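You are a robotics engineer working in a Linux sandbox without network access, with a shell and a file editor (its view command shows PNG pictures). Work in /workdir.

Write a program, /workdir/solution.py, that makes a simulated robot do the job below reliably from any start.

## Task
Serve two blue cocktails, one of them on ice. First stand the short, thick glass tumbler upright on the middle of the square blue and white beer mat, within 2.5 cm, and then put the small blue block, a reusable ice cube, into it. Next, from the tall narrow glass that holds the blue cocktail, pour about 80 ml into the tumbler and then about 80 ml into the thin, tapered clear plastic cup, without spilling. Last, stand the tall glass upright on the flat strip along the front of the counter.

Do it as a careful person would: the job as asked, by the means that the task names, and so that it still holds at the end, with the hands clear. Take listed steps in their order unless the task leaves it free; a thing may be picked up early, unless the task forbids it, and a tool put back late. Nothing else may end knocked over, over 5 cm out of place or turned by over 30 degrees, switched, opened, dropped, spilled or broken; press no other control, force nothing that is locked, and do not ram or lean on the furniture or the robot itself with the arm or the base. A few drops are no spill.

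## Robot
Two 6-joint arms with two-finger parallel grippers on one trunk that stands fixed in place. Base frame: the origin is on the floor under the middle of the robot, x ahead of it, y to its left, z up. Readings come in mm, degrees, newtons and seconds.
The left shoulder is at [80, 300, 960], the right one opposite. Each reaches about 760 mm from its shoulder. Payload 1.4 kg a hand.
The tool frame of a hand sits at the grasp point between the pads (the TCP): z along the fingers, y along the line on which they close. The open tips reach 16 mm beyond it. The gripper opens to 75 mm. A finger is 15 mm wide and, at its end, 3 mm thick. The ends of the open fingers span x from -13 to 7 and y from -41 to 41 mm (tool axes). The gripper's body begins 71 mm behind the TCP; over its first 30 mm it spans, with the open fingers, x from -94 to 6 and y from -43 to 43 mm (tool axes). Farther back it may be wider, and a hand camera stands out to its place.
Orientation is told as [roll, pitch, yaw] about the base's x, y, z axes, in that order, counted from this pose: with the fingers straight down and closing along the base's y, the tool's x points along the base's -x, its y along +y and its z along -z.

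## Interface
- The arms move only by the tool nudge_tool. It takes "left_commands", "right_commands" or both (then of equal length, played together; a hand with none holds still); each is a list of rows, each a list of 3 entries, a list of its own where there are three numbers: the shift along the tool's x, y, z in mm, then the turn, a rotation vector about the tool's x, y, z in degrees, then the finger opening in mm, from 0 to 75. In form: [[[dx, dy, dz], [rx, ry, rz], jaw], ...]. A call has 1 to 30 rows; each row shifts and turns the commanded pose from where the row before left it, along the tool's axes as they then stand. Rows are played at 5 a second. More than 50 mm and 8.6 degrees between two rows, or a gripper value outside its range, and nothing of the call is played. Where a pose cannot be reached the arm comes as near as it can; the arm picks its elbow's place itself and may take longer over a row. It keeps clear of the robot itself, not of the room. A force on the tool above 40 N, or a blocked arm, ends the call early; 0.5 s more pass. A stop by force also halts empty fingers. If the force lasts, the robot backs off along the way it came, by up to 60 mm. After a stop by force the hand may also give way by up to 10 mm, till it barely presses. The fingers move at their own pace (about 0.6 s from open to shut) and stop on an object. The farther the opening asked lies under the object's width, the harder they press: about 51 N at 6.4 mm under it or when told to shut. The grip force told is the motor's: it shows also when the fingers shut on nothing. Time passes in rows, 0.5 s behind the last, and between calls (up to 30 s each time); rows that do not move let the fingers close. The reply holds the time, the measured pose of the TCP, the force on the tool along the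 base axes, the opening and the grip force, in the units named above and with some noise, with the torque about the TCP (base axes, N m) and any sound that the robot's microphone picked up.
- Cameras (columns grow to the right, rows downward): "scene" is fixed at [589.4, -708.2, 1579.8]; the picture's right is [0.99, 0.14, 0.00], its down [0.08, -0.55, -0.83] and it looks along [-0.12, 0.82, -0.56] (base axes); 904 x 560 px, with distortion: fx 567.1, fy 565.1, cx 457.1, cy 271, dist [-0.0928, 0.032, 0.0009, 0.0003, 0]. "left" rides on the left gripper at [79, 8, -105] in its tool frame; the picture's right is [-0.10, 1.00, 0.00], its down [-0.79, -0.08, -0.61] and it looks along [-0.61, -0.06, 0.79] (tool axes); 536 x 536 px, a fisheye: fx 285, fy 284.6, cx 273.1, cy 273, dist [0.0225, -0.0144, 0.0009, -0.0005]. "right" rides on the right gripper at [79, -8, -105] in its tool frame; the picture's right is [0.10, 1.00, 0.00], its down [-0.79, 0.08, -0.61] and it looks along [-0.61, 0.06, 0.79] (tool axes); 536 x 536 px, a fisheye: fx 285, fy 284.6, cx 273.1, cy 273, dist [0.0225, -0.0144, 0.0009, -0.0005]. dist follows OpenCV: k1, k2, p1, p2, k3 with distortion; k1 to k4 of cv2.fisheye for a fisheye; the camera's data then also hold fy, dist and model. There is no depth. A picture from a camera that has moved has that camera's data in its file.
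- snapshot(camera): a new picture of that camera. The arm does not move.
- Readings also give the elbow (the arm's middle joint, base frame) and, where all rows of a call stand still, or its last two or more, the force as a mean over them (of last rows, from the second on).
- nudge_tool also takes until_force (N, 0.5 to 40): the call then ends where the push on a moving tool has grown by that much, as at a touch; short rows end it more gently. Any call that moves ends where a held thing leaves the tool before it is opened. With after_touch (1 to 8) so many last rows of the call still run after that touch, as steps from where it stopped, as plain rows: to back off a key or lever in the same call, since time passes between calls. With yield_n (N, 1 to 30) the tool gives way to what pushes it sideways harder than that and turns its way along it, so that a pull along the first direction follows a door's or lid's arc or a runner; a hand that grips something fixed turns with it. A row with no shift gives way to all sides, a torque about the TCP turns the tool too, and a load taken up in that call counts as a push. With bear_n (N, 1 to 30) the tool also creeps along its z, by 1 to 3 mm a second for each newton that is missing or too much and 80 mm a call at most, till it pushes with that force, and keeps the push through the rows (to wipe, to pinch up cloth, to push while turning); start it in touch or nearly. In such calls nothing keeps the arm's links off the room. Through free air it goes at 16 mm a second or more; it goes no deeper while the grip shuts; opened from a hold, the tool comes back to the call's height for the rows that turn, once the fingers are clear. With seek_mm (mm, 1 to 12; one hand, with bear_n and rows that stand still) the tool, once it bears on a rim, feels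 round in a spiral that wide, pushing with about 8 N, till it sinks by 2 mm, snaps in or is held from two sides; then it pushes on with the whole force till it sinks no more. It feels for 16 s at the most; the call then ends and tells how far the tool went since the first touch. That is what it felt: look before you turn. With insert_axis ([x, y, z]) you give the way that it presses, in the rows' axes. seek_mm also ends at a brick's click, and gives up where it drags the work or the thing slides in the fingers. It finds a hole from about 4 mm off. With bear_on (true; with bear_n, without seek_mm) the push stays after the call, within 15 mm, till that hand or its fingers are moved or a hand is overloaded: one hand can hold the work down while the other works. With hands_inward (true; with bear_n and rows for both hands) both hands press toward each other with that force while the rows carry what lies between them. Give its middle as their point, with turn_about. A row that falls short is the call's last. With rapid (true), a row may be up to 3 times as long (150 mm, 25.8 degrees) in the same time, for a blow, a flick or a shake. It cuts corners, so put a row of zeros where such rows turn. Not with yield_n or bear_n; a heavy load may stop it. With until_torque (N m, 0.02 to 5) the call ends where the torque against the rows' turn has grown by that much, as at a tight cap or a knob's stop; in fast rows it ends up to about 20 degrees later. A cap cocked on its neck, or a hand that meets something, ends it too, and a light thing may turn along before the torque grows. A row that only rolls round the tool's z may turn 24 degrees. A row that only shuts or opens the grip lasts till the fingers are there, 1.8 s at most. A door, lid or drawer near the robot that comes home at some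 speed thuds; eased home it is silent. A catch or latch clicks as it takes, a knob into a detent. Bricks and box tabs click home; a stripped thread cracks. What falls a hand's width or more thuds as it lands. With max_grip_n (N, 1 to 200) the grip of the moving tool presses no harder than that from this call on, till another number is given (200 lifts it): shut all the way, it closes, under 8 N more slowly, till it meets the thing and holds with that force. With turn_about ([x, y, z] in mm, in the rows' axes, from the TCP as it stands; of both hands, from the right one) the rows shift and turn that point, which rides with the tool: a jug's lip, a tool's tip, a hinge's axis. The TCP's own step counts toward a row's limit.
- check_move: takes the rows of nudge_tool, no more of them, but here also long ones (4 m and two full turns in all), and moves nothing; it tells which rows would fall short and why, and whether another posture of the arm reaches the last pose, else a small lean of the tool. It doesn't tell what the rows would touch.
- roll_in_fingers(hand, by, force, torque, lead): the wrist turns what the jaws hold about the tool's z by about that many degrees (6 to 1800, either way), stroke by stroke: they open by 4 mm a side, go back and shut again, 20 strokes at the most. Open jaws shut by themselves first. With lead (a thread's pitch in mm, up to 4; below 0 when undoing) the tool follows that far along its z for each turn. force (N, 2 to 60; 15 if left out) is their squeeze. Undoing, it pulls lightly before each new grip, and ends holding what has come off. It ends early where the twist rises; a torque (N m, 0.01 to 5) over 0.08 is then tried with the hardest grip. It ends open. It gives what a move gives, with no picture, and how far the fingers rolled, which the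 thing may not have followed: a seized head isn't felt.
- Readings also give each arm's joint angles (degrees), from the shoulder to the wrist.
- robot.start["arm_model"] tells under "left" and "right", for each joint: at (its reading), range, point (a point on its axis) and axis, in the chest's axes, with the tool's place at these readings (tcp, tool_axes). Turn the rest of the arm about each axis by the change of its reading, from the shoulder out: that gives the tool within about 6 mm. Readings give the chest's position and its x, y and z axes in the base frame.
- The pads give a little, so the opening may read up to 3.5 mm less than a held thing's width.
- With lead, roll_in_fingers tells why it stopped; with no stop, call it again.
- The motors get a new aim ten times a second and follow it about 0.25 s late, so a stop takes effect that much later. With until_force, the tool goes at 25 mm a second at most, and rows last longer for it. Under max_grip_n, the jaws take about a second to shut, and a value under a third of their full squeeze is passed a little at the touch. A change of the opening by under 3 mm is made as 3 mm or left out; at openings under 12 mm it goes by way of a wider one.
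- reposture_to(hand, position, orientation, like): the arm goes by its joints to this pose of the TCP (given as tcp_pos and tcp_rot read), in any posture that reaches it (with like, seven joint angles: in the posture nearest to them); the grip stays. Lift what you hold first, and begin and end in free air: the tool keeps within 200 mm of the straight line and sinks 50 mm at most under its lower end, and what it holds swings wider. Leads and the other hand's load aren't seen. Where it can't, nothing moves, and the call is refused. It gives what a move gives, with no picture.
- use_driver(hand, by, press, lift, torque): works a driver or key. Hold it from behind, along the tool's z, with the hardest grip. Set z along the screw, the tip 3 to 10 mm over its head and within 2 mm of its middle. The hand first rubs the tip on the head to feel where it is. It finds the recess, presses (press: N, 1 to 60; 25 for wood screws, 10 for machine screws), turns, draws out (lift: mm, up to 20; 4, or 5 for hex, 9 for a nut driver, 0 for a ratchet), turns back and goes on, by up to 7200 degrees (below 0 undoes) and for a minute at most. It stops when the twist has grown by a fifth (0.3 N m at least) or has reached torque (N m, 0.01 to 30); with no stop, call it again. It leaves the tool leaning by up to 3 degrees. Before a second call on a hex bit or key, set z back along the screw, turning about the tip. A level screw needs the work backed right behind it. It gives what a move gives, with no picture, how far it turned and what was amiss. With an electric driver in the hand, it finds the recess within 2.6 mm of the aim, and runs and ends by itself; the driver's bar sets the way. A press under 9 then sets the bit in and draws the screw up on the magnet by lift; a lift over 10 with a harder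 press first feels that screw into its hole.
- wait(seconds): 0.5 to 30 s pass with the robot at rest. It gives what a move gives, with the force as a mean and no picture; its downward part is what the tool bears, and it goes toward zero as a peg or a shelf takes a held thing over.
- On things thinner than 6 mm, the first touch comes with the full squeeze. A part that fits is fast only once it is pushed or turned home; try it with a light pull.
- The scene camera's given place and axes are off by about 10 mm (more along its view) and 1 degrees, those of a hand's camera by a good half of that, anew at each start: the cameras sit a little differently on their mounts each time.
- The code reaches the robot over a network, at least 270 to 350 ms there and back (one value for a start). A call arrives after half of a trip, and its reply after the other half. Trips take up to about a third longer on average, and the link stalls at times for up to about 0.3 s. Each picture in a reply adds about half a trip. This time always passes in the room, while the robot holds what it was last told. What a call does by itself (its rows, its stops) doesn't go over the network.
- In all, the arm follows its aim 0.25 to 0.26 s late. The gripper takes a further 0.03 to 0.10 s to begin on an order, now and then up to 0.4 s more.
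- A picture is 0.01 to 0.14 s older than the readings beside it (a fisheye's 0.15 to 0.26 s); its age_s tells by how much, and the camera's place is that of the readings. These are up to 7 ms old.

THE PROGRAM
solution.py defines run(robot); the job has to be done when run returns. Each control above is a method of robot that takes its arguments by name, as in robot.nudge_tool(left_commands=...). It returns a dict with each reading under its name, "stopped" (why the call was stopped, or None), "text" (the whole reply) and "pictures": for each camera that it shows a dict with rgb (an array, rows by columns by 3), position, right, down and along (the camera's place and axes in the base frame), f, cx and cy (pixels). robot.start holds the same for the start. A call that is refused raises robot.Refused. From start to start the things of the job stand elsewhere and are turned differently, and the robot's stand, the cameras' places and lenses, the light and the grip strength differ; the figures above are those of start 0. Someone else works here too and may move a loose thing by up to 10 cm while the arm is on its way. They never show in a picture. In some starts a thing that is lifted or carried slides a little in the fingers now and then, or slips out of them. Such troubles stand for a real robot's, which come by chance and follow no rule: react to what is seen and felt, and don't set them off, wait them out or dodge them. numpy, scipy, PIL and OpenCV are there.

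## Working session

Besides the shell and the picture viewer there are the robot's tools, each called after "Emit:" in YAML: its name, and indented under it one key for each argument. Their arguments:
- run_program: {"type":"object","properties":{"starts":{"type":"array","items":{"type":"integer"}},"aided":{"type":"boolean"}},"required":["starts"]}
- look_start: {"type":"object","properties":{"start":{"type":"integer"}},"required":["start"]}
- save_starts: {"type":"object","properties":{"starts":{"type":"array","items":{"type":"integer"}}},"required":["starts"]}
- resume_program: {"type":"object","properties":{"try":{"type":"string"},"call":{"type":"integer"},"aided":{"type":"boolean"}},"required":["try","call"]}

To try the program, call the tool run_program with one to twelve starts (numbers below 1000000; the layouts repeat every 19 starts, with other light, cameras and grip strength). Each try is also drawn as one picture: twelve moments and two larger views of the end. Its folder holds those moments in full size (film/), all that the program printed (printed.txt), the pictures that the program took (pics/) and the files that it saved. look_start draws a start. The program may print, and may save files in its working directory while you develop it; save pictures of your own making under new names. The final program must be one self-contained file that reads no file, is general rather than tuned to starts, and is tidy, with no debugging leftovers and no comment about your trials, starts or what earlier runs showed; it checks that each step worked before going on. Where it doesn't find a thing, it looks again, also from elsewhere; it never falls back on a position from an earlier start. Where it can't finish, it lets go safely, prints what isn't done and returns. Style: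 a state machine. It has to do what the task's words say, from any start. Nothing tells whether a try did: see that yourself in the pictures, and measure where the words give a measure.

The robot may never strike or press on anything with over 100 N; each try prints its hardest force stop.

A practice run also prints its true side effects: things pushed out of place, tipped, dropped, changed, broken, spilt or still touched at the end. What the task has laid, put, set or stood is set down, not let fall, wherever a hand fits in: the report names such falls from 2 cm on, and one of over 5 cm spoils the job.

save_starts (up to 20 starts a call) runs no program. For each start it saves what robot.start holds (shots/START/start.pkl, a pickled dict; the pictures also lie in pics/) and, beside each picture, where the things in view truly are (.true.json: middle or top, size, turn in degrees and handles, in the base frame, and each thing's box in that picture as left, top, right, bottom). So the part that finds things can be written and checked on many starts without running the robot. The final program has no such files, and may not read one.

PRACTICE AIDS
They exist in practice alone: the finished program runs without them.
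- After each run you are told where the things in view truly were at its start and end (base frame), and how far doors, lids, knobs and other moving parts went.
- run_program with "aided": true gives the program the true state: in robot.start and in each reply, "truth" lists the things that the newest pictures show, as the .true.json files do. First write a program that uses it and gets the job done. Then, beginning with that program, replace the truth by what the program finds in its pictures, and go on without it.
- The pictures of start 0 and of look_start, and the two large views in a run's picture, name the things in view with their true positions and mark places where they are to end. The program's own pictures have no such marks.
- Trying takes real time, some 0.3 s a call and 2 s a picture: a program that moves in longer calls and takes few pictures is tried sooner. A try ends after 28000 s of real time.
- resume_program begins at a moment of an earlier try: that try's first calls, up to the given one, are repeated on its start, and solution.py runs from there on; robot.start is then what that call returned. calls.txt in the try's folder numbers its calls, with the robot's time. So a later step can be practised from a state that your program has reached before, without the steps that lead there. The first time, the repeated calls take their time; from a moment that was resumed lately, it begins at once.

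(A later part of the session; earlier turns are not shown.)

View /tmp/b.png

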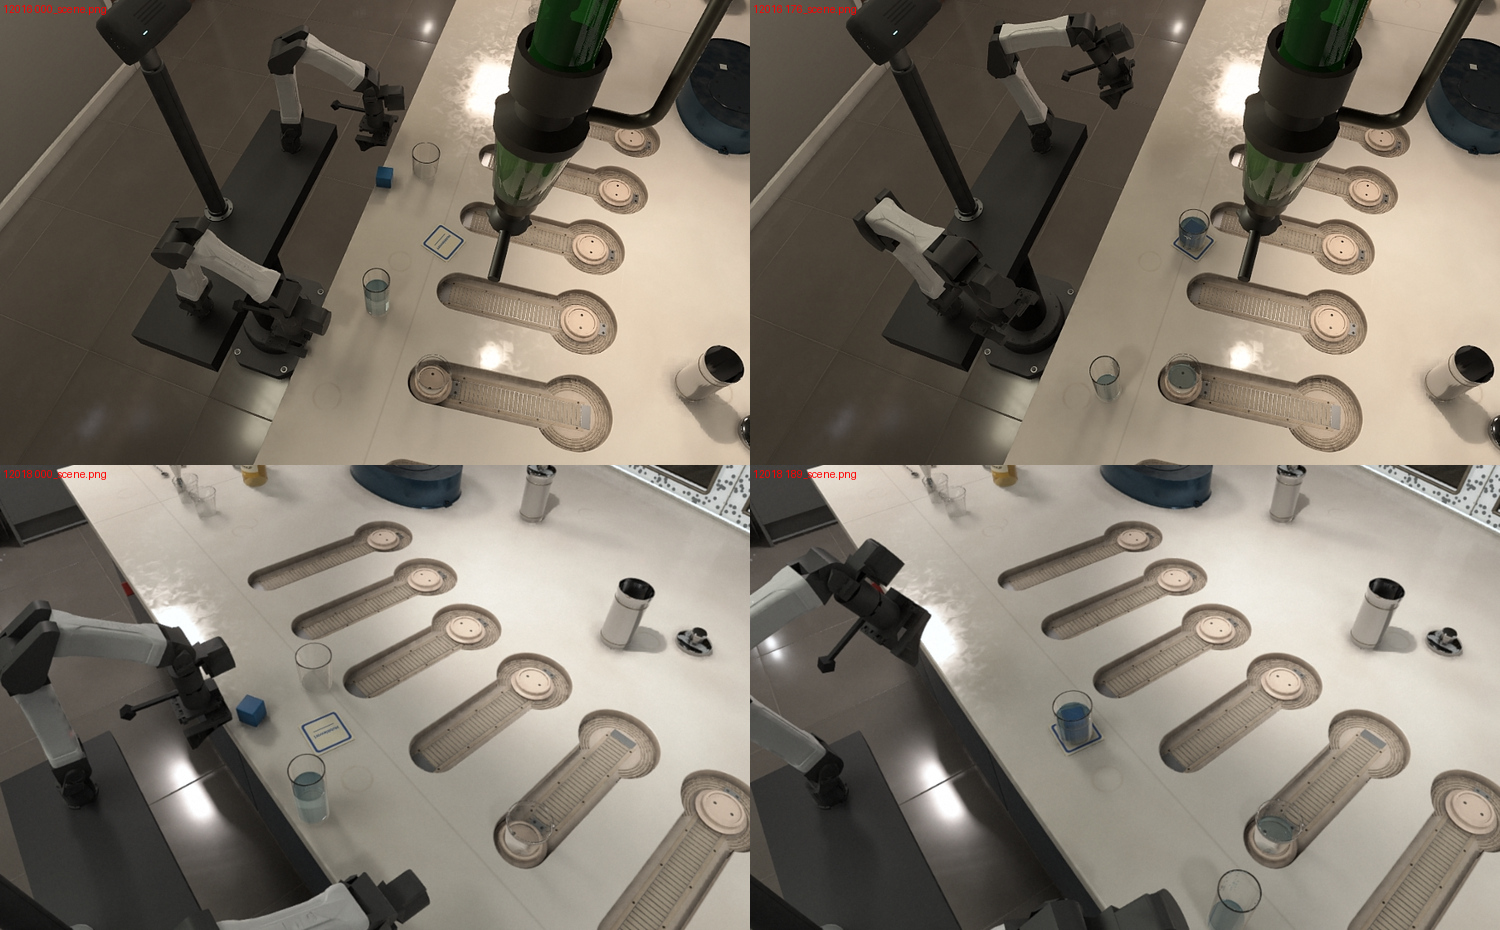

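View /tmp/a.png

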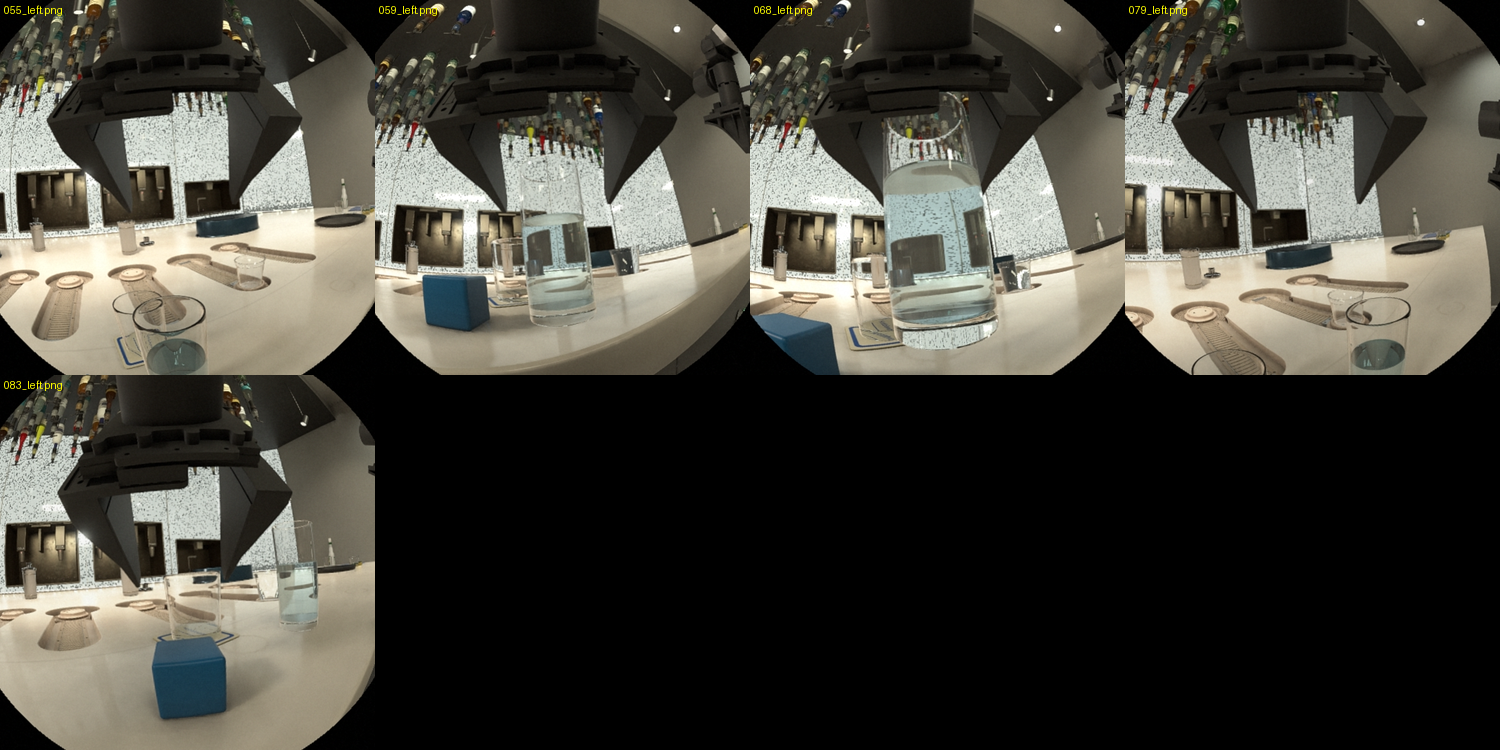

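```bash
cd /workdir; cmp solution.py /tmp/sol_033.py && cmp solution.py runs/033_start12026/solution.py && echo "same as tried"; grep -nEi "pickle|open\(|truth|debug|todo|trial|earlier run|layout|start [0-9]" solution.py; grep -n "print(" solution.py; grep -nE "^(import|from) " solution.py; python3 - <<'E'
import math
T={12008:((516,-83),(515,-81)),12011:((598,-154),(598,-153)),12013:((442,-241),(449,-241)),12014:((625,-45),(621,-45)),12016:((618,79),(625,74)),12017:((527,-74),(528,-72)),12018:((539,111),(543,113)),12020:((500,-116),(499,-114)),12022:((512,-57),(509,-51)),12023:((598,8),(597,12)),12024:((464,-143),(462,-140)),12026:((597,-46),(597,-47))}
print({k:round(math.dist(*v),1) for k,v in T.items()})
E
cat runs/033_*/printed.txt | grep -o "[0-9]* ml" | sort -n | sed -n '1p;$p'
```

```text
same as tried
1674:                print(f"Setback: {setback}")
1677:            print(f"Poured into the {name}: {served:.0f} ml")
1679:            print(f"Not done: {step}")
1730:                print(f"The {name} can't be found")
2:import copy
3:import itertools
4:from typing import NamedTuple
6:import cv2
7:import numpy as np
8:from scipy.linalg import block_diag
9:from scipy.spatial.transform import Rotation
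{12008: 2.2, 12011: 1.0, 12013: 7.0, 12014: 4.0, 12016: 8.6, 12017: 2.2, 12018: 4.5, 12020: 2.2, 12022: 6.7, 12023: 4.1, 12024: 3.6, 12026: 1.0}
73 ml
90 ml
```

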